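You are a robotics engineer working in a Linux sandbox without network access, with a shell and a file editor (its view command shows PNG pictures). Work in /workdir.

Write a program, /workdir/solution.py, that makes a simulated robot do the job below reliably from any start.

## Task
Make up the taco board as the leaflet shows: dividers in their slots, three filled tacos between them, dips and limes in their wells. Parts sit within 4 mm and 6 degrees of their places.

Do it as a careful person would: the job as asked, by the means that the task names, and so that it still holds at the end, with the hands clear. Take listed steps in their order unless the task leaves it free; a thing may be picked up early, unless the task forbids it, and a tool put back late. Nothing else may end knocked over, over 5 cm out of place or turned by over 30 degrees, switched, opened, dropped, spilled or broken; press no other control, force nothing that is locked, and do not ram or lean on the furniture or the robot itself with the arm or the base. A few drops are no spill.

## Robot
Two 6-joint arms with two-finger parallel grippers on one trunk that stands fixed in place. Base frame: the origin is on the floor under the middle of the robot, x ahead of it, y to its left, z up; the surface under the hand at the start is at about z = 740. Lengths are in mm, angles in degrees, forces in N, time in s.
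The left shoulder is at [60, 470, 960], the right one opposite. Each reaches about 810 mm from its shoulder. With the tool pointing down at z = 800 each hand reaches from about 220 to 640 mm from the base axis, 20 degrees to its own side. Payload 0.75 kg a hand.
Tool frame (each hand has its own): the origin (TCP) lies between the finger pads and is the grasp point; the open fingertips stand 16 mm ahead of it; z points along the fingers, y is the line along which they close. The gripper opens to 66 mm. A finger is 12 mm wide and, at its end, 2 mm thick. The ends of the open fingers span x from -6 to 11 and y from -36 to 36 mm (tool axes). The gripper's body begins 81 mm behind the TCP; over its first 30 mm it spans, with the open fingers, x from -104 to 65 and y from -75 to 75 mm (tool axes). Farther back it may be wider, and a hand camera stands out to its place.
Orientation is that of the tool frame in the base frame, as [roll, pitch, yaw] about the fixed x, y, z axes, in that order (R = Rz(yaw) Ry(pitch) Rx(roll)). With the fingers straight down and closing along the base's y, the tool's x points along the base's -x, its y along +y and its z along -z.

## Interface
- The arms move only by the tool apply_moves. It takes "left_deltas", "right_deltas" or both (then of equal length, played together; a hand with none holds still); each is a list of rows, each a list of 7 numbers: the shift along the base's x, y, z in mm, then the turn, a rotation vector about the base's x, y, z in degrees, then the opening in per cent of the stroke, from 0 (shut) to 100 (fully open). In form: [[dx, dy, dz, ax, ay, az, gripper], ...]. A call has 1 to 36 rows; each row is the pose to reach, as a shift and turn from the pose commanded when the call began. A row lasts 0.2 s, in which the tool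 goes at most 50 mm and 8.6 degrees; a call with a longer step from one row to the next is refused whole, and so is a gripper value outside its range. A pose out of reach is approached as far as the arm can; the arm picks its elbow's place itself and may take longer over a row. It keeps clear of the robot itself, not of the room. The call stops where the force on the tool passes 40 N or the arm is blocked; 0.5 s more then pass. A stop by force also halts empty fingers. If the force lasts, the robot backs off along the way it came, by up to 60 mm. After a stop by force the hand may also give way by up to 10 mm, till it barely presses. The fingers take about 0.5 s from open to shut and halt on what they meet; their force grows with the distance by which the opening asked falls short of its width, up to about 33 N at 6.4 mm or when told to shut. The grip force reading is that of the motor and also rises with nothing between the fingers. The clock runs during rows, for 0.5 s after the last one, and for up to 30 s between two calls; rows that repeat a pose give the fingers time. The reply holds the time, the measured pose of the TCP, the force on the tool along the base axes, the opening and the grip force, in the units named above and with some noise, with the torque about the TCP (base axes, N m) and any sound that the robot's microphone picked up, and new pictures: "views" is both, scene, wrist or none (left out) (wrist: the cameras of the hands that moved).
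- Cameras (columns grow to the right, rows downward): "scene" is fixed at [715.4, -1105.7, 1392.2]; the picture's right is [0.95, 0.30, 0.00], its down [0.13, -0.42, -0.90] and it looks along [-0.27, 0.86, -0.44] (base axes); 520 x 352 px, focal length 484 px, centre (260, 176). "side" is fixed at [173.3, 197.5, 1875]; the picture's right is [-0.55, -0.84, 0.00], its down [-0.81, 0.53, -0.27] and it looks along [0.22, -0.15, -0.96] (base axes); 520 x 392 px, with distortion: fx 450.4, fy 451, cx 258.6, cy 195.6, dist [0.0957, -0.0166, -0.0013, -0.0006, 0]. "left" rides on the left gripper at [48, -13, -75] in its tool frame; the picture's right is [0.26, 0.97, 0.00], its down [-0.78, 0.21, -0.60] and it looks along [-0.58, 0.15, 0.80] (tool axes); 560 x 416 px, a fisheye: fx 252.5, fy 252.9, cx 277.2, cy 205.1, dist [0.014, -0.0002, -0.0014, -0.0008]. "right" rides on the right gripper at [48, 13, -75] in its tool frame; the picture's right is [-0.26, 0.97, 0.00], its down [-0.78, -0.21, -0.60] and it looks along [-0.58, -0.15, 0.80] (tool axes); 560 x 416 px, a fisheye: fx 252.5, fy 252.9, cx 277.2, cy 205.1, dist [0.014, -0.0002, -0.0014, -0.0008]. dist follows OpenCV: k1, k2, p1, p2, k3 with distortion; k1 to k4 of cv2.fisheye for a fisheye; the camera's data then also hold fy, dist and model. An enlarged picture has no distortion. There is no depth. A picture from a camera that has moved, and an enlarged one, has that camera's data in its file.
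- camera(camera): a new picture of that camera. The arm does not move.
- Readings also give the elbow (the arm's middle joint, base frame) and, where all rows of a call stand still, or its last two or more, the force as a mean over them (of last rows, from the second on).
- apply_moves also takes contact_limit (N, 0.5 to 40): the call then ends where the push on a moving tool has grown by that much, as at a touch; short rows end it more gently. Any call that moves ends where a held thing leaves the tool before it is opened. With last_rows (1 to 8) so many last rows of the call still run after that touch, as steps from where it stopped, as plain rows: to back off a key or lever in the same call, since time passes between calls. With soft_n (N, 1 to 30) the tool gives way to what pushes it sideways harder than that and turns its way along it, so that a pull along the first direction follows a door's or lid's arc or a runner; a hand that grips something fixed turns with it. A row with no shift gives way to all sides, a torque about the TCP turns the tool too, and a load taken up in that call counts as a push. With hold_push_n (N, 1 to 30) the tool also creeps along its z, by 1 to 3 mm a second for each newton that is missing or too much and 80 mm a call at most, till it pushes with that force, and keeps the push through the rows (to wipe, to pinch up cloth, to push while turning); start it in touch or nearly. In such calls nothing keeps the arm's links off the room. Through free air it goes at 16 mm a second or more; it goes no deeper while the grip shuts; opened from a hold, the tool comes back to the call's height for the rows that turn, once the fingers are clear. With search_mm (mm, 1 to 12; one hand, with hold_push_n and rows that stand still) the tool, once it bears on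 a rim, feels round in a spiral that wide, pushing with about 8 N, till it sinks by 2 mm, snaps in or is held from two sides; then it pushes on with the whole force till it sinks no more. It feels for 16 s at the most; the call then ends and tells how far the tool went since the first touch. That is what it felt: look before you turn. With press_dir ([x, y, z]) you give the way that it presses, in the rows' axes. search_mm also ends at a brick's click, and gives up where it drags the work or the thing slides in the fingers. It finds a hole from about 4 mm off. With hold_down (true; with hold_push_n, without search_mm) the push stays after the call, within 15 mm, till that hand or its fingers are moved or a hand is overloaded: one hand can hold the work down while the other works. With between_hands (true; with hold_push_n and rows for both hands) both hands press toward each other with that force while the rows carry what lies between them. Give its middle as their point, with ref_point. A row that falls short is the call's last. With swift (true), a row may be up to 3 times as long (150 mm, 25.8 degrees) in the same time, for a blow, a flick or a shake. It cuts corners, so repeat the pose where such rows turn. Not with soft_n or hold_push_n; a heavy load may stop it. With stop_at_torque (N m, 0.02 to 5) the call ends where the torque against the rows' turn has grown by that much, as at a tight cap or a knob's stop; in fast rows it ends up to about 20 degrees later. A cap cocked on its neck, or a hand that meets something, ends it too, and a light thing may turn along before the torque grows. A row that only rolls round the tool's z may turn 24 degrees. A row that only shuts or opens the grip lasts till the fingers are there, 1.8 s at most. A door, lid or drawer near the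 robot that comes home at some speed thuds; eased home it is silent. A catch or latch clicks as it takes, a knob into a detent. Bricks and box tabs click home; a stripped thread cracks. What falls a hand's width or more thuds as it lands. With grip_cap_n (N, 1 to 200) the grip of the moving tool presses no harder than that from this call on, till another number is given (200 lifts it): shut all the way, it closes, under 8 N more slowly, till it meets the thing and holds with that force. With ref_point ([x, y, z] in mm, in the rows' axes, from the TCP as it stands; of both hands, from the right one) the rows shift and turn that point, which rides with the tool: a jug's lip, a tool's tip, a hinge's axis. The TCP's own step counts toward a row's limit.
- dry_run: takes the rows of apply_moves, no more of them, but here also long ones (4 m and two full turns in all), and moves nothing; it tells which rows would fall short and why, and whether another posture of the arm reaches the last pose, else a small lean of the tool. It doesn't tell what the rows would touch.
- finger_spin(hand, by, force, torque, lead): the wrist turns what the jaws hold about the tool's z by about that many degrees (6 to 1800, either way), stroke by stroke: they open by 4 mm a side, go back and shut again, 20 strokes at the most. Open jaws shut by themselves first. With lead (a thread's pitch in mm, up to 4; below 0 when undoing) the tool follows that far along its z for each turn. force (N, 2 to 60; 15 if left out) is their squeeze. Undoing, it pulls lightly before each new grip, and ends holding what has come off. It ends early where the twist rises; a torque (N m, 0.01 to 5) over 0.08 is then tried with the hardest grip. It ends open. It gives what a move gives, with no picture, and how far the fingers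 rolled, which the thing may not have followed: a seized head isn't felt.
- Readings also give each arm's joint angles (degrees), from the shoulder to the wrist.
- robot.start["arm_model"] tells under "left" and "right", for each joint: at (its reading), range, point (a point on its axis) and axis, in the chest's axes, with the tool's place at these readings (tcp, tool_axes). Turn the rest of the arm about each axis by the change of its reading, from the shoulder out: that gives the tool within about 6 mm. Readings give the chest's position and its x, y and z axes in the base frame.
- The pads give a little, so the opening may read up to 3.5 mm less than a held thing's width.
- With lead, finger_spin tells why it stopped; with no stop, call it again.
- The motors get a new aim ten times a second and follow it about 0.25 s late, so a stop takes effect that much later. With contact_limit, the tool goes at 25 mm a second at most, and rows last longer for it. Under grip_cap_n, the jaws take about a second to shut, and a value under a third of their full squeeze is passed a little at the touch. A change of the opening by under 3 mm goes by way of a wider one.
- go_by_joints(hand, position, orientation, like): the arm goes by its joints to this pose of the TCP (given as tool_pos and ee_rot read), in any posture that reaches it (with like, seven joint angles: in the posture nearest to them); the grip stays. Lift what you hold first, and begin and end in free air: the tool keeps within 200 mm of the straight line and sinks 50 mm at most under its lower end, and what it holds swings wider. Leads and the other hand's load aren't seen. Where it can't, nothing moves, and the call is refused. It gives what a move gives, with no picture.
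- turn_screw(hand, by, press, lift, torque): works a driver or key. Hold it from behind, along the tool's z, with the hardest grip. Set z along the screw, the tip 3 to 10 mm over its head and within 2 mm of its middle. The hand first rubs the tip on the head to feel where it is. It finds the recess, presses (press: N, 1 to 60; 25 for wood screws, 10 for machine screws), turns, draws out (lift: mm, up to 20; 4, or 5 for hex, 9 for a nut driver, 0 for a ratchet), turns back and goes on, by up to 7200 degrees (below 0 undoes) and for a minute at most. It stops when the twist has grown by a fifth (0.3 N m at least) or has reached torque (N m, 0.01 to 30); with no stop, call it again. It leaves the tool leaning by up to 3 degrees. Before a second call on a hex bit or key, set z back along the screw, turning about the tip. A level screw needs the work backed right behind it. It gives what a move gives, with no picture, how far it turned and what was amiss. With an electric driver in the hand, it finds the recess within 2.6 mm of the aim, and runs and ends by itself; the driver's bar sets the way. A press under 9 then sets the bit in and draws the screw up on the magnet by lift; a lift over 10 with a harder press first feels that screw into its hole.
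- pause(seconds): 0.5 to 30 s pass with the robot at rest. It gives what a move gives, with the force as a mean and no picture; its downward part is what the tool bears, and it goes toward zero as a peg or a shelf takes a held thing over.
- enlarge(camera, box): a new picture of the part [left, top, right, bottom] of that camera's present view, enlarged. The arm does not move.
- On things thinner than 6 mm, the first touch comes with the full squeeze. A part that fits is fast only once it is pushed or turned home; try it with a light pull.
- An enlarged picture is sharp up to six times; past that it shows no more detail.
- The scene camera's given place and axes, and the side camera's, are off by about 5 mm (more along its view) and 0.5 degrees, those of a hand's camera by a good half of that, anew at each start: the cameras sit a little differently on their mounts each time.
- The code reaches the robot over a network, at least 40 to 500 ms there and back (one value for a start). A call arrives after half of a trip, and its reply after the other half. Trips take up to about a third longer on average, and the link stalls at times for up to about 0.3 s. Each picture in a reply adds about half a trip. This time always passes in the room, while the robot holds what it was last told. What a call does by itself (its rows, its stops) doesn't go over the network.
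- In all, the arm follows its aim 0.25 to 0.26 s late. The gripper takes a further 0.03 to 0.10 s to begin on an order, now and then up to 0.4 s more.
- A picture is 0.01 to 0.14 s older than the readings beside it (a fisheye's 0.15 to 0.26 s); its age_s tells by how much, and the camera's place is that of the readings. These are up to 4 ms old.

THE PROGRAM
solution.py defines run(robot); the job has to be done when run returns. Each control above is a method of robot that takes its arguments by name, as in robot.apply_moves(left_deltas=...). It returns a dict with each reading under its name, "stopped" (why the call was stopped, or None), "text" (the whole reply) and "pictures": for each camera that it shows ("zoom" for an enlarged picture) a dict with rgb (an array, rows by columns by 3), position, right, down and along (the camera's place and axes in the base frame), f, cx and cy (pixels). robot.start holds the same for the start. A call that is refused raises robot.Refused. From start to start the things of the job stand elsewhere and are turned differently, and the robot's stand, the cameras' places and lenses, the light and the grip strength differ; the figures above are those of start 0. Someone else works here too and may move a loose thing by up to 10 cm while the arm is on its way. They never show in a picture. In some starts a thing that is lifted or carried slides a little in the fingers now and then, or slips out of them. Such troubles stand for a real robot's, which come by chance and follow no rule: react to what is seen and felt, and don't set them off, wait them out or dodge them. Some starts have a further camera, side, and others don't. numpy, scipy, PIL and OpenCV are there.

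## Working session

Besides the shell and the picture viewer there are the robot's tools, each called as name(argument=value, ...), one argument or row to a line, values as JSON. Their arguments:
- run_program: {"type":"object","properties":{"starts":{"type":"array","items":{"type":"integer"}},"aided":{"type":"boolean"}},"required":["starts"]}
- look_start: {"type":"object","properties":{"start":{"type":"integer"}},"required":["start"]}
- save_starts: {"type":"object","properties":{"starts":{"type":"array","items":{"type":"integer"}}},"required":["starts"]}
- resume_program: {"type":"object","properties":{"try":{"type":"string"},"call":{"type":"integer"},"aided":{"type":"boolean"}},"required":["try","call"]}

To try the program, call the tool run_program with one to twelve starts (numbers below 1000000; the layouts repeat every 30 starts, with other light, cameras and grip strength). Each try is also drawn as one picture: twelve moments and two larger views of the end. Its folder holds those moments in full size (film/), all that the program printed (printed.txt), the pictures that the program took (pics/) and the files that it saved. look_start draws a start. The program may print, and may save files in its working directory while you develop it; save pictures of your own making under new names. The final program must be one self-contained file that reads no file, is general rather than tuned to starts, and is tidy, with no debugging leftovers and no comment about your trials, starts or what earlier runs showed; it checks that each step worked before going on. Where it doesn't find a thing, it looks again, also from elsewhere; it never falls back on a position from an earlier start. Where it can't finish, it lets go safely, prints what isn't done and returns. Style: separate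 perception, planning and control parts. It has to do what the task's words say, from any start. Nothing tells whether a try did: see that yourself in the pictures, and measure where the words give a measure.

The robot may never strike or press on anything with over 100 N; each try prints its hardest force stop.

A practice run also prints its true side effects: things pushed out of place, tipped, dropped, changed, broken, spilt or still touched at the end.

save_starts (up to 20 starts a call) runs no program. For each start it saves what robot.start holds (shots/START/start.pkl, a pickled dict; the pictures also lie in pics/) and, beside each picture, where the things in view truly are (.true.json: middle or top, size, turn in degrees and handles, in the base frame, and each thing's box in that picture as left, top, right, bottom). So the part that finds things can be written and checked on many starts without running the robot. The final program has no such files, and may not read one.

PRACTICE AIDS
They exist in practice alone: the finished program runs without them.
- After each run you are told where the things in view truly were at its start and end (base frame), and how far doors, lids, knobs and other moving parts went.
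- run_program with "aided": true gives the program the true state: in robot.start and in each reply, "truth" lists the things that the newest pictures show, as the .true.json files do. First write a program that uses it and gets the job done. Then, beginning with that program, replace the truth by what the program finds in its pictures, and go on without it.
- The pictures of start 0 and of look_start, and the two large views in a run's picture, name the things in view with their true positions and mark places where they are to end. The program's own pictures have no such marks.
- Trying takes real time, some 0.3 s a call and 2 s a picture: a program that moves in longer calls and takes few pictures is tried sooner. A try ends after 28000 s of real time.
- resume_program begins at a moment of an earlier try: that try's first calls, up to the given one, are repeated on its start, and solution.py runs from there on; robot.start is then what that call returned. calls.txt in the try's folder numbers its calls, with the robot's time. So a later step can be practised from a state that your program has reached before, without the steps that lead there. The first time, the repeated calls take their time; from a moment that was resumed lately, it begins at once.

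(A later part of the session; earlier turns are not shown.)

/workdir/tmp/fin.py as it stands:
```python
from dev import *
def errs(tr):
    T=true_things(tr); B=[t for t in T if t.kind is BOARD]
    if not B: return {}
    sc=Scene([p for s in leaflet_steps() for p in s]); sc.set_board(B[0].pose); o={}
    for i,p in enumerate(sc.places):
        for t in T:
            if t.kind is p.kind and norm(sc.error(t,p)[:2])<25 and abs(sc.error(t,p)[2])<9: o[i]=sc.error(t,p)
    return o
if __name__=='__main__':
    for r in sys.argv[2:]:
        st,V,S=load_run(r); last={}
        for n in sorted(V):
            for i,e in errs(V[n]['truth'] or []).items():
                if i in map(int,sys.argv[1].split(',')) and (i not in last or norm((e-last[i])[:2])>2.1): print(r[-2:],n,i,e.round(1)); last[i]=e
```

```bash
cd /workdir && cat src/b_things.py src/e_planning.py
```

```text
# =============================================================================
# Models of the things
# =============================================================================

TABLE = 740.0
TRAY_FLOOR = 4.0
BOARD_TOP = 24.0
WELL_DEPTH = 10.0
LAST_PLAY = 3.6


def rectangle(length, width):
    return np.array([[-1, -1], [1, -1], [1, 1], [-1, 1]]) * [length / 2, width / 2]


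def circle(diameter, sides=32):
    angles = np.arange(sides) * 2 * np.pi / sides
    return np.column_stack([np.cos(angles), np.sin(angles)]) * diameter / 2


def segment(chord, rise):
    """A slice's outline about the middle of its bounding box, the round side toward -y."""
    radius = (chord ** 2 / 4 + rise ** 2) / (2 * rise)
    angles = np.linspace(-1, 1, 15) * np.arcsin(chord / 2 / radius)
    return np.column_stack([radius * np.sin(angles), radius * (1 - np.cos(angles)) - rise / 2])


def prism(outline, *heights):
    return np.vstack([np.column_stack([outline, np.full(len(outline), z)]) for z in heights])


def hull_planes(corners):
    return np.unique(ConvexHull(corners).equations.round(5), axis=0)


class Shape:
    """A rigid form of convex pieces that stands on z = 0, with samples along its edges.

    Planes bound each piece; covers bound it with all the room beneath it.
    Each sample has a point, a direction and the normals of the two faces that meet
    there.  Holes are outlines in the top face, of which only the rims are sampled.
    """

    def __init__(self, *pieces, holes=(), pitch=2.5, edge_radius=0.0):
        self.edge_radius = edge_radius
        self.corners = np.vstack(pieces)
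        self.planes = [hull_planes(corners) for corners in pieces]
        self.covers = [hull_planes(np.vstack([corners, corners * [1, 1, 0] - [0, 0, 500]])) for corners in pieces]
        self.size = np.ptp(self.corners, axis=0)
        self.radius = norm(self.corners[:, :2], axis=1).max()
        self.footprint = self.corners[ConvexHull(self.corners[:, :2]).vertices, :2]
        edges = [edge + (False,) for corners in pieces for edge in self._creases(corners)]
        for hole in holes:
            rim, up = prism(hole, self.size[Z]), np.eye(3)[Z]
            edges += [(a, b, up, unit(np.cross(up, b - a)), True) for a, b in zip(rim, np.roll(rim, -1, 0))]
        samples = []
        for a, b, first, second, is_rim in edges:
            count = max(1, round(norm(b - a) / pitch))
            samples += [(a + (b - a) * (i + 0.5) / count, unit(b - a), (first, second), is_rim) for i in range(count)]
        self.points, self.directions, self.normals, self.rims = map(np.array, zip(*samples))
        self.sharp = (self.normals[:, 0] * self.normals[:, 1]).sum(1) < 0.6

    @staticmethod
    def _creases(corners):
        hull = ConvexHull(corners)
        for face, neighbours in enumerate(hull.neighbors):
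            for opposite, other in enumerate(neighbours):
                first, second = hull.equations[[face, other], :3]
                if face < other and first @ second < 0.9999:
                    yield (*corners[np.delete(hull.simplices[face], opposite)], first, second)


def shell_shape(length=128.0, foot=36.2, mouth=51.5, height=63.0, wall=2.1):
    """An oval sheet, folded into a flat floor and two leaning sides."""
    half_sheet = height + foot / 2
    fold = np.arcsin(foot / 2 / half_sheet)
    angles = np.linspace(fold, np.pi - fold, 17)
    x, z = length / 2 * np.cos(angles), half_sheet * np.sin(angles) - foot / 2
    y = (foot + (mouth - foot) * z / height) / 2
    side = np.vstack([np.column_stack([x, y - inset, z]) for inset in (0, wall)])
    angles = np.linspace(-fold, fold, 5)
    end = np.column_stack([length / 2 * np.cos(angles), half_sheet * np.sin(angles)])
    return Shape(side, side * [1, -1, 1], prism(np.vstack([end, -end]), 0, wall))


def lime_shape(diameter=47.0, height=30.0, foot=22.0, peel=1.4):
    """A half lime with its cut face up; the pale face counts as a hole turned inside out."""
    angles, face = np.linspace(0, np.arccos(foot / diameter), 5), diameter - 2 * peel
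    rings = [prism(circle(diameter * np.cos(a), 24), (height - peel) * (1 - np.sin(a) / np.sin(angles[-1]))) for a in angles]
    return Shape(np.vstack(rings + [prism(circle(face, 24), height)]), holes=[circle(face)[::-1]])


def tray_shape(length=350.0, width=280.0, height=14.0, rim=7.0):
    ends = [rectangle(rim, width) + [side * (length - rim) / 2, 0] for side in (1, -1)]
    sides = [rectangle(length, rim) + [0, side * (width - rim) / 2] for side in (1, -1)]
    return Shape(*[prism(outline, 0, height) for outline in ends + sides],
                 prism(rectangle(length, width), 0, TRAY_FLOOR), pitch=12.0)


@dataclass(eq=False)
class Kind:
    """A sort of thing: its form, its colours, and the turn after which it looks the same (0: round)."""

    name: str
    shape: Shape
    period: float
    colours: tuple
    face: tuple = ()


CUP = Shape(prism(circle(54.0), 0, 34.0))
SLICE = Shape(prism(segment(58.0, 25.0), 0, 12.0))

DIVIDER = Kind("divider", Shape(prism(rectangle(70.0, 18.0), 0, 44.0), edge_radius=1.2), 180, ("beech",),
               face=("beech", "bright wood"))
SHELL = Kind("shell", shell_shape(), 180, ("maize",))
MEAT = Kind("meat", Shape(prism(rectangle(97.0, 23.2), 0, 18.8), edge_radius=2.4), 180, ("meat",))
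CHEESE = Kind("cheese", Shape(prism(rectangle(84.0, 24.0), 0, 12.0), edge_radius=0.4), 180, ("cheese",))
TOMATO = Kind("tomato slice", SLICE, 360, ("red",))
AVOCADO = Kind("avocado slice", SLICE, 360, ("green",))
LIME = Kind("lime", lime_shape(), 0, ("green",))
CREAM = Kind("cream dip", CUP, 0, ("white",))
SALSA = Kind("salsa dip", CUP, 0, ("white", "red"), face=("red",))
FILLINGS = (MEAT, CHEESE, TOMATO, AVOCADO)

SLOTS = [(33.0, y) for y in (136.0, 68.0, 0.0, -68.0)]
LIME_WELLS = [(-74.0, 102.0), (-74.0, -34.0)]
DIP_WELLS = [(60.0, -120.0), (-58.0, -120.0)]
HOLES = ([rectangle(71.6, 19.6) + at for at in SLOTS] + [circle(43.6) + at for at in LIME_WELLS]
         + [circle(55.6) + at for at in DIP_WELLS])

BOARD = Kind("board", Shape(prism(rectangle(220.0, 320.0), 0, BOARD_TOP), holes=HOLES, pitch=4.0), 360, ("walnut",))
TRAY = Kind("tray", tray_shape(), 180, ("grey",))
TRAY_RIM = replace(TRAY, shape=Shape(prism(rectangle(*TRAY.shape.size[:2]), 12.0, 16.0), pitch=5.0))
SHEET = np.column_stack([rectangle(150.0, 421.0), [3.0, 266.0, 266.0, 3.0]])
LEAFLET = Kind("leaflet", Shape(np.vstack([SHEET, SHEET * [1, 1, 0]]), pitch=20.0), 360, ("white",))
BIN_RIM = prism(rectangle(286.0, 185.0), 71.0)
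BINS = Kind("row of bins", Shape(prism(rectangle(590.0, 190.0) + [150, 0], 0, 74.0),
                                 prism(rectangle(220.0, 150.0), 0, 130.0), pitch=50.0), 360, ("plastic",))
WALL = Kind("wall", Shape(prism(rectangle(2000.0, 400.0) + [0, 200], 0, 1000.0), pitch=500.0), 360, ())
BEAM = Kind("robot's beam", Shape(prism(rectangle(350.0, 1300.0), 0, 92.0), pitch=500.0), 360, ())
ARM_FOOT = Kind("arm's foot", Shape(prism(circle(210.0, 12), 0, 175.0), prism(circle(170.0, 12), 0, 300.0), pitch=500.0),
                0, ())

FLOORS = {TRAY: TRAY_FLOOR, BOARD: BOARD_TOP}


@dataclass(eq=False)
class Place:
    """Where a part belongs, in the board's frame."""

    kind: Kind
    pose: np.ndarray

    @property
    def sunk(self):
        return origin(self.pose)[Z] < BOARD_TOP


def leaflet_steps():
    """The leaflet's steps in their order; the places within a step may be filled in any order."""
    tacos = [(33.0, y) for y in (102.0, 34.0, -34.0)]

    def step(kinds, spots, height):
        return [Place(kind, shift(*spot, BOARD_TOP + height)) for kind, spot in zip(kinds, spots)]

    return [step([DIVIDER] * 4, SLOTS, -WELL_DEPTH),
            step([SHELL] * 3, tacos, 0.0),
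            step([MEAT] * 3, tacos, 3.0),
            step([CHEESE] * 3, tacos, 22.0),
            step([TOMATO, AVOCADO, TOMATO], tacos, 34.0),
            step([LIME, LIME, SALSA, CREAM], LIME_WELLS + DIP_WELLS, -WELL_DEPTH)]


# =============================================================================
# Planning
# =============================================================================

@dataclass
class Grip:
    """How a kind is held: its width, the height of the point pinched, and how far the tips go past that."""

    width: float
    height: float
    depth: float
    offsets: tuple
    force: float


GRIPS = {
    DIVIDER: Grip(18.0, 29.0, 7.0, (0, -11, 11, -22, 22), 28.0),
    SHELL: Grip(51.0, 56.0, 10.0, (0,), 6.0),
    MEAT: Grip(25.0, 12.0, 2.0, (0, -16, 16, -32, 32), 10.0),
    CHEESE: Grip(24.0, 7.0, 3.0, (0, -14, 14, -28, 28), 8.0),
    TOMATO: Grip(25.0, 7.0, 3.0, (0,), 3.5),
    AVOCADO: Grip(25.0, 7.0, 3.0, (0,), 3.5),
    LIME: Grip(46.0, 25.0, 8.0, (0,), 6.0),
    CREAM: Grip(54.0, 25.0, 7.0, (0,), 14.0),
    SALSA: Grip(54.0, 25.0, 7.0, (0,), 14.0),
}
RELEASE_GAP = 3.5
LEANS = (0, 8, 16, 24, 30, 36, 41, 46, 50, 54, -8, -16, -24, -32, -40)


def finger_points():
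    """Points on one finger, from its inner face outward."""
    depth, along, out = grid([0, 4, 8, 12, 17, 23, 30, 38, 47, 58, 70], [-1, 0, 1], [0, 1]).T
    return np.column_stack([along * np.minimum(6 + 0.36 * depth, 27.5),
                            np.where(out, np.minimum(2.5 + 0.42 * depth, 29), 0.085 * depth), depth])


FINGER = finger_points()
HAND_BODY = np.vstack([
    grid([-22, 24], [-76, -57, -38, 38, 57, 76], [90]), grid([-22, 24], [-76, 76], [120]),  # rail
    grid([-52], [-24, 0, 24], [86]), grid([-65], [-24, 0, 24], [98]),  # camera
    grid([45, 80, 115], [-25, 0, 25], [114]), grid([128], [-25, 25], [140]),  # bracket
    grid([-40, 40], [-40, 40], [165, 205, 250]),  # wrist
])


def hand_points(opening, shut=STROKE):
    """Points on the hand, and on the way that its fingertips take as they close to that width."""
    tips = [FINGER[FINGER[:, Z] == 0] + [0, width / 2, 0] for width in np.arange(shut, opening - 3, 8)]
    finger = np.vstack([FINGER + [0, opening / 2, 0]] + tips)
    return np.vstack([finger, finger * [1, -1, 1], HAND_BODY])


def clearance(poses, points, things, floor=TABLE):
    """For each pose, the room that the points leave above or beside the things; less for points far out."""
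    placed = apply(poses, points).reshape(-1, 3)
    gaps = np.minimum(placed[:, Z] - floor, 30.0)
    for thing in things:
        shape, local = thing.kind.shape, apply(inv(thing.pose), placed)
        near = np.flatnonzero(((local > shape.corners.min(0) - 30) & (local < shape.corners.max(0) + 30)).all(1))
        for planes in shape.covers:
            gaps[near] = np.minimum(gaps[near], (local[near] @ planes[:, :3].T + planes[:, 3]).max(1, initial=-99))
    return (gaps.reshape(-1, len(points)) - np.clip(0.06 * (points[:, Z] - 30), 0, 6)).min(1)


def hand_room(arm, poses, points, things):
    """The hand's clearance as it truly stands, and from the robot's body as the robot reckons it from its orders."""
    joints = arm.joints_for(poses)
    orders = arm.forward(joints - arm.sag(joints))
    return np.minimum(clearance(poses, points, things), clearance(orders, points, ROBOT_BODY, floor=0.0) - 7)


def raised(arm, poses, rise):
    """The hand's poses lifted, and drawn toward the shoulder where the arm would fall short."""
    wrist = origin(poses) + HAND_LENGTH * poses[..., :3, Z] - arm.shoulder
    reach, radius = np.maximum(norm(wrist, axis=-1), 596.0), norm(wrist[..., :2], axis=-1)
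    pull = np.minimum(np.sqrt(reach ** 2 - (wrist[..., Z] + rise) ** 2) / radius, 1) - 1
    return shift(wrist[..., X] * pull, wrist[..., Y] * pull, rise) @ poses


def hover(poses):
    """Where the hand waits to see what it is to grasp, or has just let go."""
    return shift(z=34.0) @ poses @ shift(z=32.0)


def strain(arm, poses, rise=34.0):
    """A cost for nearing the arm's limits on the way down to each pose."""
    slack = np.minimum(arm.slack(poses), arm.slack(shift(z=rise) @ poses))
    return np.where(slack > 0, np.exp(-slack / 6) + (arm.joints_for(poses)[..., 5] / 200) ** 2, np.inf)


def misgiving(part, poses):
    """A cost for coming to a part much as the hand did when it failed."""
    return sum(3 * np.exp(-(step_between(failure, poses) ** 2).sum(1) / 18 ** 2) for failure in part.failures)


def grasps(kind, askew=False):
    """Poses of the hand in a part's frame as it comes and once the fingers have squared the part, and their costs."""
    grip = GRIPS[kind]
    offset, flip, twist, roll, lean = grid(grip.offsets, (0, 180) if kind.period == 360 else (0,),
                                           (0, -18, 18, -35, 35) if askew and kind.period else (0,),
                                           (0, -8, 8, -16, 16) if askew else (0,), LEANS).T
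    pinch = shift(offset, 0, grip.height + 2.5 * np.sin(np.radians(abs(lean))) + 0.12 * abs(roll)) @ turn(Z, flip)
    tips = turn(Y, -lean) @ shift(z=-grip.depth)
    costs = ((lean - 5) / 32) ** 2 + (offset / 22) ** 2 + (twist / (12 if kind.shape is SLICE else 20)) ** 2 + (roll / 8) ** 2
    return pinch @ turn(Z, twist) @ turn(X, roll) @ tips, pinch @ tips, costs


def symmetries(kind):
    return turn(Z, np.arange(0, 360, kind.period or 15))


def pick_costs(arm, part, hands, others):
    """For hand poses in the part's frame: the cost of picking it up so, and the opening to come with."""
    poses = part.pose @ hands
    base = strain(arm, poses) + misgiving(part, poses)
    skew = np.arccos(np.minimum(abs(hands[:, Y, Y]), 1)) if part.kind.period else np.arcsin(abs(hands[:, Z, Y]))
    span = ((GRIPS[part.kind].width + 16 * np.sin(skew)) / np.cos(skew)).round()
    costs, openings = np.full(len(poses), np.inf), np.zeros(len(poses))
    for width, gap in itertools.product(np.unique(span), (7.0, 4.5, 2.5)):
        index, opening = np.flatnonzero(np.isfinite(base) & (span == width)), min(width + 2 * gap, STROKE)
        room = np.minimum(hand_room(arm, poses[index], hand_points(opening, width), others),
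                          hand_room(arm, hover(poses[index]), hand_points(STROKE), others) - 3)
        cost = base[index] + np.where(room > -3, 0.4 * np.maximum(3.5 - room, 0) ** 2, np.inf) + 10 / gap ** 2
        openings[index] = np.where(cost < costs[index], opening, openings[index])
        costs[index] = np.minimum(cost, costs[index])
    return costs, openings


def release_rise(kind, poses, others):
    """How far above each pose the fingers must stay, as they do not fit down into a shell."""
    rises, points = np.zeros(len(poses)), hand_points(GRIPS[kind].width + RELEASE_GAP)
    most, room = (48.0, 1.8) if kind in FILLINGS else (4.0, 0.8)
    for step in most / 2 ** np.arange(1, 7):
        rises += step * (clearance(shift(z=rises + step) @ poses, points, others) < room)
    return np.where(rises < 0.98 * most, rises, np.inf)


def place_costs(arm, kind, poses, others):
    costs = strain(arm, poses, 65.0 if kind in FILLINGS else 45.0)
    index = np.flatnonzero(np.isfinite(costs))
    rises = release_rise(kind, poses[index], others)
    room = clearance(shift(z=np.minimum(rises, 99)) @ poses[index], HAND_BODY, others)
    costs[index] += rises / 20 + (np.maximum(10 - room, 0) / 6) ** 2
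    return costs


@dataclass
class Move:
    """The hand's pose in a part's frame to take it and to hold it, and where the part is to stand.

    The manner is to carry the part, to drag it under the fingertips, or to shove it a little by its sides.
    A final move ends in the part's place.
    """

    cost: float
    arm: ArmModel
    part: Thing
    grasp: np.ndarray
    hold: np.ndarray
    opening: float
    goal: np.ndarray
    final: bool
    manner: str = "carry"


class Options:
    """For each of a set of grasps, the cheapest way for one arm to pick a part up with it."""

    def __init__(self, arm, part, others, askew=False):
        self.arm, self.part = arm, part
        self.hands, self.holds, own_costs = grasps(part.kind, askew)
        turns = symmetries(part.kind)
        costs, openings = (values.reshape(len(turns), -1) for values in
                           pick_costs(arm, part, (turns[:, None] @ self.hands).reshape(-1, 4, 4), others))
        self.costs, self.turns = costs.min(0) + own_costs, turns[costs.argmin(0)]
        self.openings = np.choose(costs.argmin(0), openings)

    def move(self, further_costs, goals, final):
        best = np.argmin(self.costs + further_costs)
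        spin = self.turns[best]
        return Move((self.costs + further_costs)[best], self.arm, self.part, spin @ self.hands[best],
                    spin @ self.holds[best], self.openings[best], goals[best] @ inv(spin), final)


def endings(arm, kind, goal, others):
    """For each plain grasp, the cost of setting the part in its place, and the turn in which to."""
    goals = goal @ symmetries(kind)
    costs = place_costs(arm, kind, (goals[:, None] @ grasps(kind)[0]).reshape(-1, 4, 4), others).reshape(len(goals), -1)
    return costs.min(0), goals[costs.argmin(0)]


def resting_spots(kind, things, bare):
    """Poses on the board, the trays and the bare table where a part can stand for a while, well clear of all else."""
    turns = turn(Z, np.arange(0, kind.period or 1, 30))
    body = np.vstack([kind.shape.points[::4], [0, 0, 0]]) * [1, 1, 0] + [0, 0, 16]
    body = np.vstack([body, body * [0.5, 0.5, 1]])

    def every_way(points):
        return (shift(*points.T)[:, None] @ turns).reshape(-1, 4, 4)

    def clear(poses, obstacles):
        return poses[clearance(poses, body, [Thing(thing.kind, shift(z=40) @ thing.pose) for thing in obstacles]) > 12]

    spots = [] if kind is DIVIDER else [clear(every_way(bare), things)]
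    for floor in (thing for thing in things if thing.kind in FLOORS):
        half = floor.kind.shape.size[:2] / 2
        pitch, margin = (12, 3) if floor.kind is BOARD else (24, 16)
        local = every_way(grid(*[np.arange(-limit, limit, pitch) for limit in half], [FLOORS[floor.kind]]))
        foot = apply(local, prism(kind.shape.footprint, 0))[..., :2]
        fits = (abs(foot) < half - margin).all((1, 2))
        if floor.kind is BOARD:
            core = (foot + foot.mean(1, keepdims=True)) / 2
            for hole in HOLES:
                fits &= ~(abs(core - hole.mean(0)) < np.ptp(hole, axis=0) / 2 + 3).all(2).any(1)
        spots.append(clear(floor.pose @ local[fits], [thing for thing in things if thing.kind not in FLOORS]))
    return np.vstack(spots)


def relays(part, finishes, spots, others, askew):
    """Moves to resting spots from which an arm can take the part on to its place."""
    kind, turns = part.kind, symmetries(part.kind)
    hands, _, own_costs = grasps(kind)

    def reach_costs(arm, poses, costs):
        few = np.argsort(costs)[:12]
        return (strain(arm, spots[:, None, None] @ turns[:, None] @ poses[few]) + costs[few]).min((1, 2))

    starts = [Options(arm, part, others, askew) for arm in finishes]
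    bounds = (np.min([reach_costs(start.arm, start.holds, start.costs) for start in starts], 0)
              + np.min([reach_costs(arm, hands, own_costs + costs) for arm, (costs, _) in finishes.items()], 0))
    moves = []
    for index in np.argsort(bounds)[:60]:
        if bounds[index] + 0.8 >= min((move.cost for move in moves), default=np.inf):
            break
        resting = Thing(kind, spots[index])
        onward = min(Options(arm, resting, others).move(*finish, True).cost for arm, finish in finishes.items())
        for start in starts:
            few = np.argsort(start.costs)[:12]
            costs = np.full((len(turns), len(start.holds)), np.inf)
            costs[:, few] = pick_costs(start.arm, resting, (turns[:, None] @ start.holds[few]).reshape(-1, 4, 4),
                                       others)[0].reshape(len(turns), -1)
            moves.append(start.move(costs.min(0) + onward, resting.pose @ turns[costs.argmin(0)], False))
    return moves


def drag_to(arm, part, goal, others, final):
    """The best way to slide a part to the goal under the fingertips, which are shut to reach into a shell."""
    twist, lean = grid(np.arange(0, 360, 15), LEANS).T
    hands = shift(z=part.kind.shape.size[Z]) @ turn(Z, twist) @ turn(Y, -lean) @ shift(6 * np.sign(lean))
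    opening, costs = 0.0 if final else 8.0, (lean / 45) ** 2 + misgiving(part, part.pose @ hands)
    for share in (0.0, 1.0, 0.5):
        poses = shift(*share * (origin(goal) - origin(part.pose))) @ part.pose @ hands
        costs = costs + strain(arm, poses) / 2
        index = np.flatnonzero(costs < 30)
        costs[index] += np.maximum(3 - hand_room(arm, poses[index], hand_points(opening), others), 0) ** 2
    return Move(costs.min(), arm, part, hands[costs.argmin()], hands[costs.argmin()], opening, goal, final, "drag")


def slides(part, bearings, others):
    """Poses to which a part can slide in a line, farthest first; straight away from the robot, it may push fillings."""
    waist = part.kind.shape.points[::3] * [1, 1, 0] + [0, 0, 6]
    for bearing in bearings:
        poses = shift(*np.outer(turn(Z, bearing)[:2, X], np.arange(0, 391 if bearing else 61, 10))) @ part.pose
        room = clearance(poses, waist, [thing for thing in others
                                        if thing.kind is not BEAM and (bearing or thing.kind not in FILLINGS)])
        x, y, _ = origin(poses).T
        free = (room >= min(room[0] - 1, 5)) & (x > min(x[0] - 3, 260)) & (abs(y) < max(abs(y[0]) + 10, 500))
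        yield from poses[np.minimum.accumulate(free)][:1:-3]


def drags(arms, part, others):
    """Drags after which a part can be picked up better than now, at once or after one more away from the robot."""
    def pick_cost(pose):
        return min(Options(arm, Thing(part.kind, pose), others).costs.min() for arm in arms)

    nearest = min((thing for thing in others if thing.kind in FLOORS), key=lambda thing: norm(thing.middle - part.middle))
    bearings = np.append(np.arange(0, 360, 30), heading(nearest.pose) + np.arange(0, 360, 90))
    moves, present = [], pick_cost(part.pose)
    for end in slides(part, bearings, others):
        move = min((drag_to(arm, part, end, others, False) for arm in arms), key=lambda move: move.cost)
        if move.cost < 8:
            onward = min(pick_cost(end), pick_cost(next(slides(Thing(part.kind, end), [0], others), end)) + 3)
            if onward < present - 1.5:
                moves.append(replace(move, cost=move.cost + onward + norm(origin(end) - origin(part.pose)) / 80))
    return moves


def shove(arm, shell, place, scene):
    """The move that shifts a shell by its sides, so that it and its fillings share what error is left."""
    offsets = np.array([origin(part.pose) - origin(shell.pose) for part in [shell] + scene.contents(place)])
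    x, y, _ = origin(scene.goal(place)) - (offsets.min(0) + offsets.max(0)) / 2
    goal = shift(x, y, origin(shell.pose)[Z]) @ turn(Z, heading(shell.pose) - scene.error(shell, place)[3])
    options = Options(arm, shell, scene.things(shell))
    return replace(options.move(0.0, options.turns, True), goal=goal, manner="shove")


class Planner:
    """Chooses the next move toward filling a place."""

    def __init__(self, arms, scene):
        self.arms, self.scene = arms, scene

    def next_move(self, place):
        """Set right or clear away what lies on the place, or else fetch a part; None if no move is found."""
        scene = self.scene
        ghost = Thing(place.kind, scene.goal(place))
        for part in sorted(scene.loose, key=lambda part: -part.middle[Z]):
            if not place.sunk and scene.sits(part, place, 20):
                best = min((shove(arm, part, place, scene) if part.kind is SHELL else
                            drag_to(arm, part, ghost.pose, scene.things(part), True) for arm in self.arms),
                           key=lambda move: move.cost)
                return best if np.isfinite(best.cost) else None
            if overlap(part, ghost) > 0:
                own = next(other for other in [place] + scene.places if other.kind is part.kind and other not in scene.placed)
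                return self._fetch([part], own, [] if own is place else [ghost])
        return self._fetch([part for part in scene.loose if part.kind is place.kind], place, [])

    def _fetch(self, parts, place, kept_clear):
        """The best move that brings one of the parts nearer to the place, and into it unless another is to be kept clear."""
        def effort(move):
            return move.cost + (0.0 if move.final else 2.5 if move.manner == "carry" else 6.0)

        moves, stages = [], [("direct", 7.0), ("relay", 10.0), ("askew", 11.0), ("drag", np.inf)]
        for stage, enough in stages[1:] if kept_clear else stages:
            for part in parts:
                others = self.scene.things(part) + kept_clear
                finishes = {arm: endings(arm, part.kind, self.scene.goal(place), others) for arm in self.arms}
                if stage == "direct":
                    moves += [Options(arm, part, others).move(*finishes[arm], True) for arm in self.arms]
                elif stage != "drag":
                    spots = resting_spots(part.kind, others, self.scene.bare)
                    moves += relays(part, finishes, spots, others, stage == "askew")
                elif part.kind in FILLINGS:
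                    moves += drags(self.arms, part, others)
            best = min(moves, key=effort, default=None)
            if best and effort(best) < enough:
                return best
        return None


def eased(length, speed):
    """Fractions of a way, one for each row, that start and end gently."""
    rows = int(np.ceil(max(2, 1.7 * length / speed, 1.8 * length ** (1 / 3))))
    time = np.arange(1, rows + 1) / rows
    return time ** 3 * (10 - 15 * time + 6 * time ** 2)


def straight(start, end, speed=14.0):
    step = step_between(start, end)
    return np.array([nudged(start, part * step) for part in eased(max(norm(step[:3]), 4 * norm(step[3:])), speed)])


def swing(arm, stations, speed):
    """A path by the joints from the first pose to the last that passes near those between."""
    def way(joints):
        steps = step_between(arm.hand(joints[:-1]), arm.hand(joints[1:]))
        return np.append(0, np.cumsum(np.maximum(norm(steps[:, :3], axis=1), 5.6 * norm(steps[:, 3:], axis=1)) + 1e-6))

    def along(lengths):
        return np.column_stack([np.interp(lengths, marks, column) for column in dense.T])

    corners = arm.joints_for(np.array(stations))
    dense = np.vstack([np.linspace(a, b, 8) for a, b in zip(corners, corners[1:])])
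    marks = way(dense)
    lengths = eased(marks[-1], speed) * marks[-1]
    blend = np.minimum(np.minimum(lengths, marks[-1] - lengths), 25.0)
    return arm.hand((along(lengths - blend) + along(lengths) + along(lengths + blend)) / 3)


def route(arm, start, end, points, things, speed):
    """The lowest path on which the points that ride with the hand keep clear of the things."""
    heights = np.array([origin(start)[Z], origin(end)[Z]])
    needed = min(14.0, clearance(np.array([start, end]), points, things).min() - 1.5)
    paths = []
    for rise in (0, 15, 30, 45, 60, 80, 100, 130, 170, 220):
        lifts = np.maximum(heights.min() + rise - heights, 0)
        stations = [start, raised(arm, start, lifts[0]), raised(arm, end, lifts[1]), end]
        paths.append((clearance(swing(arm, stations, 15.0), points, things).min(), -rise, stations))
        if paths[-1][0] >= needed:
            break
    return swing(arm, max(paths)[2], speed)


def vantage(arm, target, aside=0.0, back=0.0, height=1220.0, spin=20.0):
    """A pose that points the fingers at the target, with the wrist that high, aside and back from it."""
    offset = target[:2] - arm.shoulder[:2]
    bearing = np.degrees(np.arctan2(offset[1], offset[0])) + aside * arm.sign
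    radius = np.clip(norm(offset) - back, 200.0, np.sqrt(585.0 ** 2 - (height - arm.shoulder[Z]) ** 2))
    wrist = origin(shift(*arm.shoulder[:2], height) @ turn(Z, bearing) @ shift(radius))
    up = unit(wrist - target)
    left = unit(np.cross(up, turn(Z, bearing)[:3, X]))
    pose = shift(*wrist)
    pose[:3, :3] = np.transpose([np.cross(left, up), left, up])
    return pose @ turn(Z, spin * arm.sign) @ shift(z=-HAND_LENGTH)
```

```bash
cd /workdir && awk '/\] move |PRINT|RESULT/' runs/019_start34/log.txt | sed -e 's/  */ /g; s/\[ /[/g' | cut -c1-150 | sed -n '28,62p'; echo; python3 tmp/fin.py 6,9,12,15 019_start39; grep -n "move meat right drag" -A16 runs/019_start49/log.txt | sed -e 's/  */ /g' | cut -c1-150
```

```text
[158 546s] move meat left carry 34.86 47.0 [664.2 64.7 740. ] [508.8 101.8 764.6] [-145. 8. -36.] [31.2 -0.9 12.8]
[163 562s] PRINT Looking again: the fingers missed the meat.
[163 562s] move meat left carry 37.98 47.0 [665. 64.6 740. ] [508.8 101.8 764.6] [-145. 8. -36.] [31.2 -0.9 12.8]
[168 577s] PRINT Looking again: the fingers missed the meat.
[168 577s] PRINT Looking again: no meat is in sight and in reach.
[181 629s] move meat left carry 28.53 47.0 [664. 65.9 740. ] [508.8 101.8 764.6] [-145. 8. -36.] [31.2 -0.9 12.8]
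[186 655s] PRINT Looking again: the fingers missed the meat.
[186 655s] move meat left carry 31.75 47.0 [664.6 64.7 740. ] [508.8 101.8 764.6] [-145. 8. -36.] [31.2 -0.9 12.8]
[191 670s] PRINT Looking again: the fingers missed the meat.
[191 670s] move meat left carry 34.93 47.0 [664.7 64.6 740. ] [508.8 101.8 764.6] [-145. 8. -36.] [31.2 -0.9 12.8]
[197 687s] PRINT Looking again: the fingers missed the meat.
[197 687s] move meat left carry 37.98 47.0 [665.9 64.4 740. ] [508.8 101.8 764.6] [-145. 8. -36.] [31.2 -0.9 12.8]
[202 703s] PRINT Looking again: the fingers missed the meat.
[202 703s] PRINT Looking again: no meat is in sight and in reach.
[215 754s] move meat left carry 27.07 56.0 [664.4 65.2 740. ] [508.8 101.8 764.6] [-145. -8. -46.] [30.7 -0.7 13.4]
[224 792s] move meat left carry-final 2.33 39.0 [510.1 100.9 764.6] [542.5 180.5 767.5] [180. 0. -8.] [-0.3 0. 10.4]
[236 824s] RESULT meat [-1.6 -0.6 0.1 0.3]
[236 824s] PRINT Looking again: a shell is no longer in its place.
[236 824s] move shell left shove-final 0.55 60.0 [534.6 179.7 763.9] [541.5 180.7 763.9] [-0. 0. -8.] [1.4 0. 46.4]
[244 842s] RESULT shell [-0.7 -1.4 -0.6 -0.1]
[244 842s] move cheese left carry-final 3.56 33.0 [480.8 -21.8 744. ] [540.7 316.7 786.6] [-0. 0. -24.] [1.2 0. 5.3]
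[245 847s] PRINT Looking again: the cheese stands otherwise than expected.
[245 847s] move cheese left carry-final 3.32 38.0 [487.2 -28.4 744. ] [540.7 316.7 786.6] [-0. 0. -24.] [-12.8 0. 5.3]
[250 862s] PRINT Looking again: the fingers missed the cheese.
[250 862s] move cheese left carry-final 4.46 38.0 [487.8 -28.4 744. ] [540.7 316.7 786.6] [180. 0. 24.] [-12.8 0. 5.3]
[256 887s] PRINT Looking again: the fingers missed the cheese.
[256 887s] move cheese left carry-final 5.07 38.0 [486.7 -28.7 744. ] [540.7 316.7 786.6] [-0. 0. -30.] [1.5 0. 5.7]
[267 926s] RESULT cheese [-0. 1.2 -0.1 3.5]
[268 932s] move cheese right carry 2.22 38.0 [479. -137.8 744. ] [330. 64. 740.] [-0. 0. -8.] [0.4 0. 4.4]
[278 968s] move cheese left carry-final 1.58 38.0 [330. 63.6 740. ] [541.4 249.4 786. ] [180. 0. 0.] [0. 0. 4.]
[288 1006s] RESULT cheese [-0.2 0.4 0.1 0. ]
[289 1010s] move cheese right carry 2.36 38.0 [478.4 -81.5 744. ] [330. 64. 740.] [-0. 0. -8.] [0.4 0. 4.4]
[299 1047s] move cheese left carry-final 1.67 38.0 [329.8 63.3 740. ] [542.1 179.8 786.3] [180. 0. 0.] [0. 0. 4.]
[309 1085s] RESULT cheese [-1.1 3.3 0.4 -1.6]
[309 1085s] move cheese left drag-final 0.09 0.0 [541.5 183.2 786.6] [542.7 179.9 786.2] [165. 0. 0.] [0. 0. 12.]

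39 127 6 [3.2 0.2 4.  0. ]
39 142 6 [ 0.2  0.1  0.  -1. ]
39 203 9 [-3.8 -0.   0.  -1. ]
39 213 9 [ 1.2  0.2  0.  -1. ]
39 269 12 [-0.8  0.1  1.  -1. ]
39 357 15 [3.2 1.2 1.  1. ]
39 364 12 [-6.9  2.9  1.  -1. ]
39 364 15 [-2.9  3.   1.   2. ]
244:[181 746s] move meat right drag 7.02 8.0 [ 717.6 -179.6 740. ] [602.6 19.6 740. ] [-75. 0. -46.] [ 1.1 -4. 23.1]
245-[182 752s] #100 locate meat [-0.3 -0.8 -0.3 0. -0. -1. ] 0.35 0.92 1.0
246-[185 762s] touch [1.1 0.7 2.6] way [-115.9 199.2 0. ]
247-[186 764s] dragged [ 115.7 -199.1 -0. ] 2.36
248-[188 779s] dragged [-5.6 -5.8 -0. ] -17.33
249-[188 779s] opened 8.1 [0. 0. 0.]
250-[189 785s] #101 locate meat [-0.4 -0.8 0. -0. -0. -1.2] 0.05 0.0 1.0
251-[189 785s] PRINT Looking again: the meat is not where it was expected.
252-[189 785s] found meat [ 726.4 -182.5 740. ] 114.06 1.22
253-[189 785s] PRINT Looking again: no meat is in sight and in reach.
254-[201 838s] found lime [ 332.6 -218.1 744. ] 0.0 1.29
255-[201 838s] found tomato slice [279.6 50.7 740. ] 67.84 1.28
256-[201 838s] found avocado slice [ 349.4 -135.6 744. ] -95.2 1.27
257-[201 838s] found tomato slice [ 428.2 -444.9 740. ] 7.35 1.26
258-[201 838s] found cheese [ 438.3 -238.3 744. ] 0.83 1.24
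259-[201 838s] found cheese [ 555.2 -177.4 744. ] 1.14 1.22
260-[201 838s] found cheese [ 437.9 -182.1 744. ] 0.7 1.21
```

```bash
cd /workdir && cat src/c_arm.py && cat tmp/dev.py | head -80 && cat tmp/q1.py tmp/q2.py
```

```text
# =============================================================================
# Model of an arm
# =============================================================================

# The hand frame lies between the fingertips: z points back to the wrist, x away
# from the hand's camera, y along the closing line.
TOOL_TO_HAND = shift(z=16.0) @ turn(Y, 180.0)
UPPER_ARM, FOREARM, HAND_LENGTH = 305.9, 300.0, 215.7
STROKE = 66.0

# How far an arm may differ from its readings: joint zeros, place of the shoulder,
# place and turn of the hand's camera.
ERROR_SPREAD = np.array([1.5, 1.0, 1.0, 3.0, 2.0, 3.0] + [7.0, 7.0, 4.0] + [2.5, 2.5, 4.0] + [0.3] * 3)


class ArmModel:
    """Kinematics of one arm, as read from its motors and as it truly stands."""

    def __init__(self, side, start):
        self.side = side
        self.sign = 1 if side == "left" else -1
        self.shoulder = np.array([60.0, 470.0 * self.sign, 960.0])
        self.errors = np.zeros(len(ERROR_SPREAD))
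        self.balance = np.ones(3)
        picture = start["pictures"][side]
        camera = shift(*picture["position"])
        camera[:3, :3] = Rotation.from_matrix(
            np.transpose([picture["right"], picture["down"], picture["along"]])).as_matrix()
        self.nominal_mount = inv(self.read_pose(start)) @ camera

    def read_pose(self, reply):
        tool = shift(*reply[self.side + "_tool_pos"])
        tool[:3, :3] = Rotation.from_euler("xyz", reply[self.side + "_ee_rot"], degrees=True).as_matrix()
        return tool @ TOOL_TO_HAND

    def forward(self, joints):
        q = np.moveaxis(joints, -1, 0)
        return (shift(*self.shoulder) @ turn(Z, q[0]) @ turn(Y, q[1]) @ shift(z=UPPER_ARM)
                @ turn(Y, q[2]) @ shift(z=FOREARM) @ turn(Z, q[3]) @ turn(Y, q[4]) @ turn(Z, q[5])
                @ shift(z=HAND_LENGTH) @ turn(Y, 180.0))

    def inverse(self, pose):
        x, y, z = np.moveaxis(origin(pose) + HAND_LENGTH * pose[..., :3, Z] - self.shoulder, -1, 0)
        bend = (x * x + y * y + z * z - UPPER_ARM ** 2 - FOREARM ** 2) / (2 * UPPER_ARM * FOREARM)
        elbow = np.arccos(np.clip(bend, -1, 1))
        lift = np.arctan2(np.hypot(x, y), z) - np.arctan2(FOREARM * np.sin(elbow), UPPER_ARM + FOREARM * np.cos(elbow))
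        swing = np.arctan2(y, x)
        wrist = turn(Y, -np.degrees(lift + elbow)) @ turn(Z, -np.degrees(swing)) @ pose @ turn(Y, 180.0)
        return np.degrees(np.stack([swing, lift, elbow,
                                    np.arctan2(wrist[..., 1, 2], wrist[..., 0, 2]),
                                    np.arccos(np.clip(wrist[..., 2, 2], -1, 1)),
                                    np.arctan2(wrist[..., 2, 1], -wrist[..., 2, 0])], -1))

    def hand(self, joints, errors=None):
        """True pose of the hand at these joint readings."""
        errors = self.errors if errors is None else errors
        return shift(*errors[6:9]) @ self.forward(joints + errors[:6])

    def mount(self, errors=None):
        """True pose of the camera in the hand frame."""
        return nudged(self.nominal_mount, (self.errors if errors is None else errors)[9:])

    def camera(self, joints, errors=None):
        return self.hand(joints, errors) @ self.mount(errors)

    def joints_for(self, pose):
        """Joint readings at which the hand truly has this pose."""
        return self.inverse(shift(*-self.errors[6:9]) @ pose) - self.errors[:6]

    @staticmethod
    def sag(joints):
        """How far the arm's weight turns each joint beyond its order."""
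        q = np.moveaxis(joints, -1, 0)
        angles = np.radians([q[1], q[1] + q[2], q[3], q[4]])
        (upper, fore, twist, bend), cos = np.sin(angles), np.cos(angles)
        return np.stack([0 * upper, 0.1 + 1.05 * upper + 0.66 * fore, 0.39 * fore - 0.02, -0.64 * fore * twist * bend,
                         0.31 * (cos[1] * bend + fore * cos[2] * cos[3]), 0 * upper], -1)

    def slack(self, pose):
        """Degrees left to the nearest joint limit, stretched elbow or straight wrist."""
        joints = self.joints_for(pose)
        low = np.array([-80.0, -40.0, 15.0, -110.0, 10.0, -168.0])
        high = np.array([80.0, 80.5, 163.0, 110.0, 106.0, 168.0])
        return np.minimum(joints - low, high - joints).min(-1)


import sys,pickle,glob,time,os; sys.path.insert(0,'/workdir/tmp')
from mont import mont
for _f in sorted(glob.glob('/workdir/src/[a-y]_*.py')): exec(compile(open(_f).read(),_f,'exec'))
np.set_printoptions(precision=2,suppress=True,linewidth=220)
NAMES={'taco board':BOARD,'taco divider':DIVIDER,'stand-up shell':SHELL,'taco meat portion':MEAT,'cheese stick':CHEESE,'tomato slice':TOMATO,'avocado slice':AVOCADO}
def true_things(tr): return [Thing(NAMES[t['name']],shift(*t['centre'][:2],t['foot_top_z'][0])@turn(Z,t['yaw']+90)) for t in tr if t['name'] in NAMES]
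def draw(view,things,scale=1,crop=None,text=None,others=None,col=(255,0,255)):
    im=cv2.resize(view.rgb[:,:,::-1],None,fx=scale,fy=scale,interpolation=cv2.INTER_CUBIC)
    for t in things:
        c=Contour(view,t.kind,t.pose,[o for o in (things if others is None else others) if o is not t])
        for p,o in zip(c.pixels,c.outline):
            x,y=np.round((p+.5)*scale-.5).astype(int); im[y:y+1+(scale>1.9),x:x+1+(scale>1.9)]=col if o else (255,255,0)
    if crop is not None:
        P,r=crop; c=(view.project(P[None])[0]*scale); im=cv2.getRectSubPix(im,(r,r),(float(round(c[0]))+.5,float(round(c[1]))+.5))
    if text: cv2.putText(im,text,(2,12),0,.42,(0,0,0),3); cv2.putText(im,text,(2,12),0,.42,(255,255,255),1)
    return im
def survey_runs():
    E=pickle.load(open('/workdir/tmp/boot.pkl','rb'))
    for f in sorted(glob.glob('runs/00[89]_*/log.pkl')):
        st,L=pickle.load(open(f,'rb')); arms={s:ArmModel(s,st) for s in('left','right')}
        for s,a in arms.items(): a.errors=np.delete(E[f,s],[6,7,8])
        yield f[14:16],st,arms,L
def mkviews(arms,L): return [View(arms[l['side']],l['joints'],l['opening'],l['picture']) for l in L]
def cal_runs(only=None):
    C=pickle.load(open('/workdir/tmp/cal2.pkl','rb'))
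    for f in sorted(glob.glob('runs/00[89]_*/log.pkl')):
        name=f[14:16]
        if only and name not in only: continue
        st,L=pickle.load(open(f,'rb')); arms={s:ArmModel(s,st) for s in('left','right')}; b,E=C[name]
        for s,a in arms.items(): a.errors,a.balance=E[s]
        T=true_things(st['truth']); M=b@inv(T[0].pose)
        for t in T: t.pose=M@t.pose
        yield name,arms,T,mkviews(arms,L)
def ortho(V,z=750,pitch=1.5):
    xs, ys = np.arange(950,130,-pitch), np.arange(900,-860,-pitch); P=grid(xs,ys,[z]).reshape(len(xs),len(ys),3); tot=0;w=1e-12
    for v in V:
        p=v.project(P); t=sample(v.free,p)*((v.eye[Z]-z)/norm(v.eye-P,axis=2))**20; tot=tot+t[...,None]*sample(v.rgb,p)*v.arm.balance; w=w+t
    return np.clip(tot/w[...,None],0,255).astype(np.uint8)[:,:,::-1].copy(),lambda p:np.round(np.stack([(900-p[...,1])/pitch,(950-p[...,0])/pitch],-1)).astype(np.int32)
class Zoom(View):
    def __init__(self,p):
        self.p=p; View.__init__(self,None,None,66,dict(p,dist=[0,0,0,0]))
    def refresh(self):
        p=self.p; c=shift(*p['position']); u,_,v=np.linalg.svd(np.transpose([p['right'],p['down'],p['along']])); c[:3,:3]=u@v
        self.camera=c; self.eye=origin(c); self.cells=(self.rgb//6).astype(np.int32)@np.int32([43*43,43,1]); self.free=cv2.erode(np.ones(self.rgb.shape[:2],np.float32),np.ones((7,7)),borderValue=0)
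    def project(self,P):
        l=(P-self.eye)@self.camera[:3,:3]; return l[...,:2]/np.maximum(l[...,2:],1)*self.focal+self.centre
    def ground(self,u,v,z):
        d=self.camera[:3,:3]@np.r_[(np.array([u,v])-self.centre)/self.focal,1]; return self.eye+d*(z-self.eye[2])/d[2]
KN={k.name:k for k in(BOARD,TRAY,BINS,WALL,BEAM,ARM_FOOT,LEAFLET,DIVIDER,SHELL,MEAT,CHEESE,TOMATO,AVOCADO,LIME,CREAM,SALSA)}
def furn(name): return [Thing(KN[n],p) for n,p in pickle.load(open('/workdir/tmp/furn.pkl','rb'))[name]]
import json
def layout_truth(n):
    R={}
    for f in glob.glob(f'/workdir/shots/{n}/pics/*.true.json'):
        for t in json.load(open(f))['things']: R[t['name'],tuple(t['centre'])]=t
    return list(R.values())
def note(*a): pass
def sketch(*a): pass
def load_run(r):
    f=open(glob.glob(f'/workdir/runs/{r}*/views.pkl')[0],'rb'); st=pickle.load(f); V={}; S={}
    try:
        while True:
            d=pickle.load(f)
            if d['tag']=='view': V[d['n']]=d
            elif d['tag']=='state': st.setdefault('states',{})[d['n']]=d
            else: S[d['k']]=d
    except (EOFError,pickle.UnpicklingError): pass
    return st,V,S
def sk_view(st,V,s):
    a=ArmModel(s['side'],st if 'mount' not in s else dict(st,pictures={s['side']:dict(position=[0,0,0],right=[1,0,0],down=[0,1,0],along=[0,0,1])})); a.nominal_mount=s.get('mount',a.nominal_mount); a.errors,a.balance=s['errors'],s['balance']; d=V[s['n']]; v=View(a,d['joints'],d['opening'],d['picture']); v.truth=d['truth']
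    return v,KN[s['kind']],[Thing(KN[n],p) for n,p in s['others']]
def sk_draw(v,k,pose,oth,text,size=300):
    P=v.project(apply(pose,k.shape.corners)); r=min(max(np.ptp(P,axis=0).max()*1.25,120),416); c=np.clip((P.max(0)+P.min(0))/2,r/2,[560-r/2,416-r/2]); sc=size/r
    im=cv2.warpAffine(v.rgb[:,:,::-1],np.array([[sc,0,size/2-sc*c[0]],[0,sc,size/2-sc*c[1]]]),(size,size),flags=cv2.INTER_CUBIC); C=Contour(v,k,pose,oth)
    for p,o in zip(C.pixels,C.outline):
        x,y=np.round((p-c)*sc+size/2-.5).astype(int)
        if 0<=x<size and 0<=y<size: im[y:y+2,x:x+2]=(255,0,255) if o else (255,200,0)
    cv2.putText(im,text,(2,12),0,.42,(0,0,0),3); cv2.putText(im,text,(2,12),0,.42,(255,255,255),1); return im

def state_scene(st,n):
from dev import *
LAY=pickle.load(open('tmp/layouts.pkl','rb')); st=pickle.load(open('shots/0/start.pkl','rb')); arms=[ArmModel(s,st) for s in('left','right')]
for n in map(int,sys.argv[1:]):
    rng=np.random.default_rng(n)
    for a in arms: a.errors=rng.normal(size=15)*ERROR_SPREAD*.7
    T=[Thing(KN[k],p) for k,p in LAY[n%30]]; B=T[0].pose; o=[]; t0=time.time(); steps=leaflet_steps()
    sc=Scene([p for s in steps for p in s]); sc.set_board(B); sc.furniture+=[t for t in T[1:] if t.kind not in GRIPS and t.kind is not BEAM]; sc.loose=[t for t in T if t.kind in GRIPS]
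    sc.bare=grid(np.arange(250,500,24),np.arange(-216,217,24),[TABLE]); P=Planner(arms,sc)
    for step in steps:
        o.append('|')
        for pl in step:
            for k in range(4):
                if not [t for t in sc.loose if t.kind is pl.kind]: break
                m=P.next_move(pl)
                if m is None: o.append('FAIL'); break
                lean=np.degrees(np.arcsin(m.grasp[2,0])); sk='d%.0f'%norm(origin(m.goal)-origin(m.part.pose)) if m.manner=="drag" else '~' if abs(m.grasp[2,1])>.01 or (pl.kind.period and abs(m.grasp[0,1])>.01) else ''
                o.append(f"{m.arm.side[0].upper() if m.final else m.arm.side[0]}{lean:.0f}{sk}{'t' if m.goal[2,3]<741 else ''}"+(f"({m.cost:.0f})" if m.cost>(6 if m.final else 9) else '')); m.part.pose=m.goal
                if m.final:
                    if pl.kind is MEAT:
                        m.part.pose=m.goal@shift(3,2.5); c=P.next_move(pl).cost; m.part.pose=m.goal
                        if c>6: o.append(f'n{c:.0f}')
                    sc.loose.remove(m.part); sc.placed[pl]=m.part; break
    print(n,origin(B)[:2].round(),*o,round(time.time()-t0),flush=True)
from dev import *
def desc(m): return f"{m.part.kind.name} {m.arm.side} {m.manner+('-final' if m.final else '')} {m.cost:.1f} op{m.opening} {origin(m.part.pose).round()} -> {origin(m.goal).round()} {Rotation.from_matrix(m.grasp[:3,:3]).as_euler('ZXY',True).round()}"
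if __name__=='__main__':
  for a in sys.argv[1:]:
    if '_' in a: st,V,S=load_run(a); print(a); continue
    n=min(st['states'],key=lambda k:abs(k-int(a))); arms,sc=state_scene(st,n); P=Planner(arms,sc); pl=[p for p in sc.places if p not in sc.placed][0]
    for t in sc.loose: t.failures=[]
    for k in range(5):
        t0=time.time(); m=P.next_move(pl)
        if m is None: print(' ',n,'None',round(time.time()-t0)); break
        print(' ',n,desc(m),round(time.time()-t0),flush=True); m.part.pose=m.goal
        if m.final: break
```

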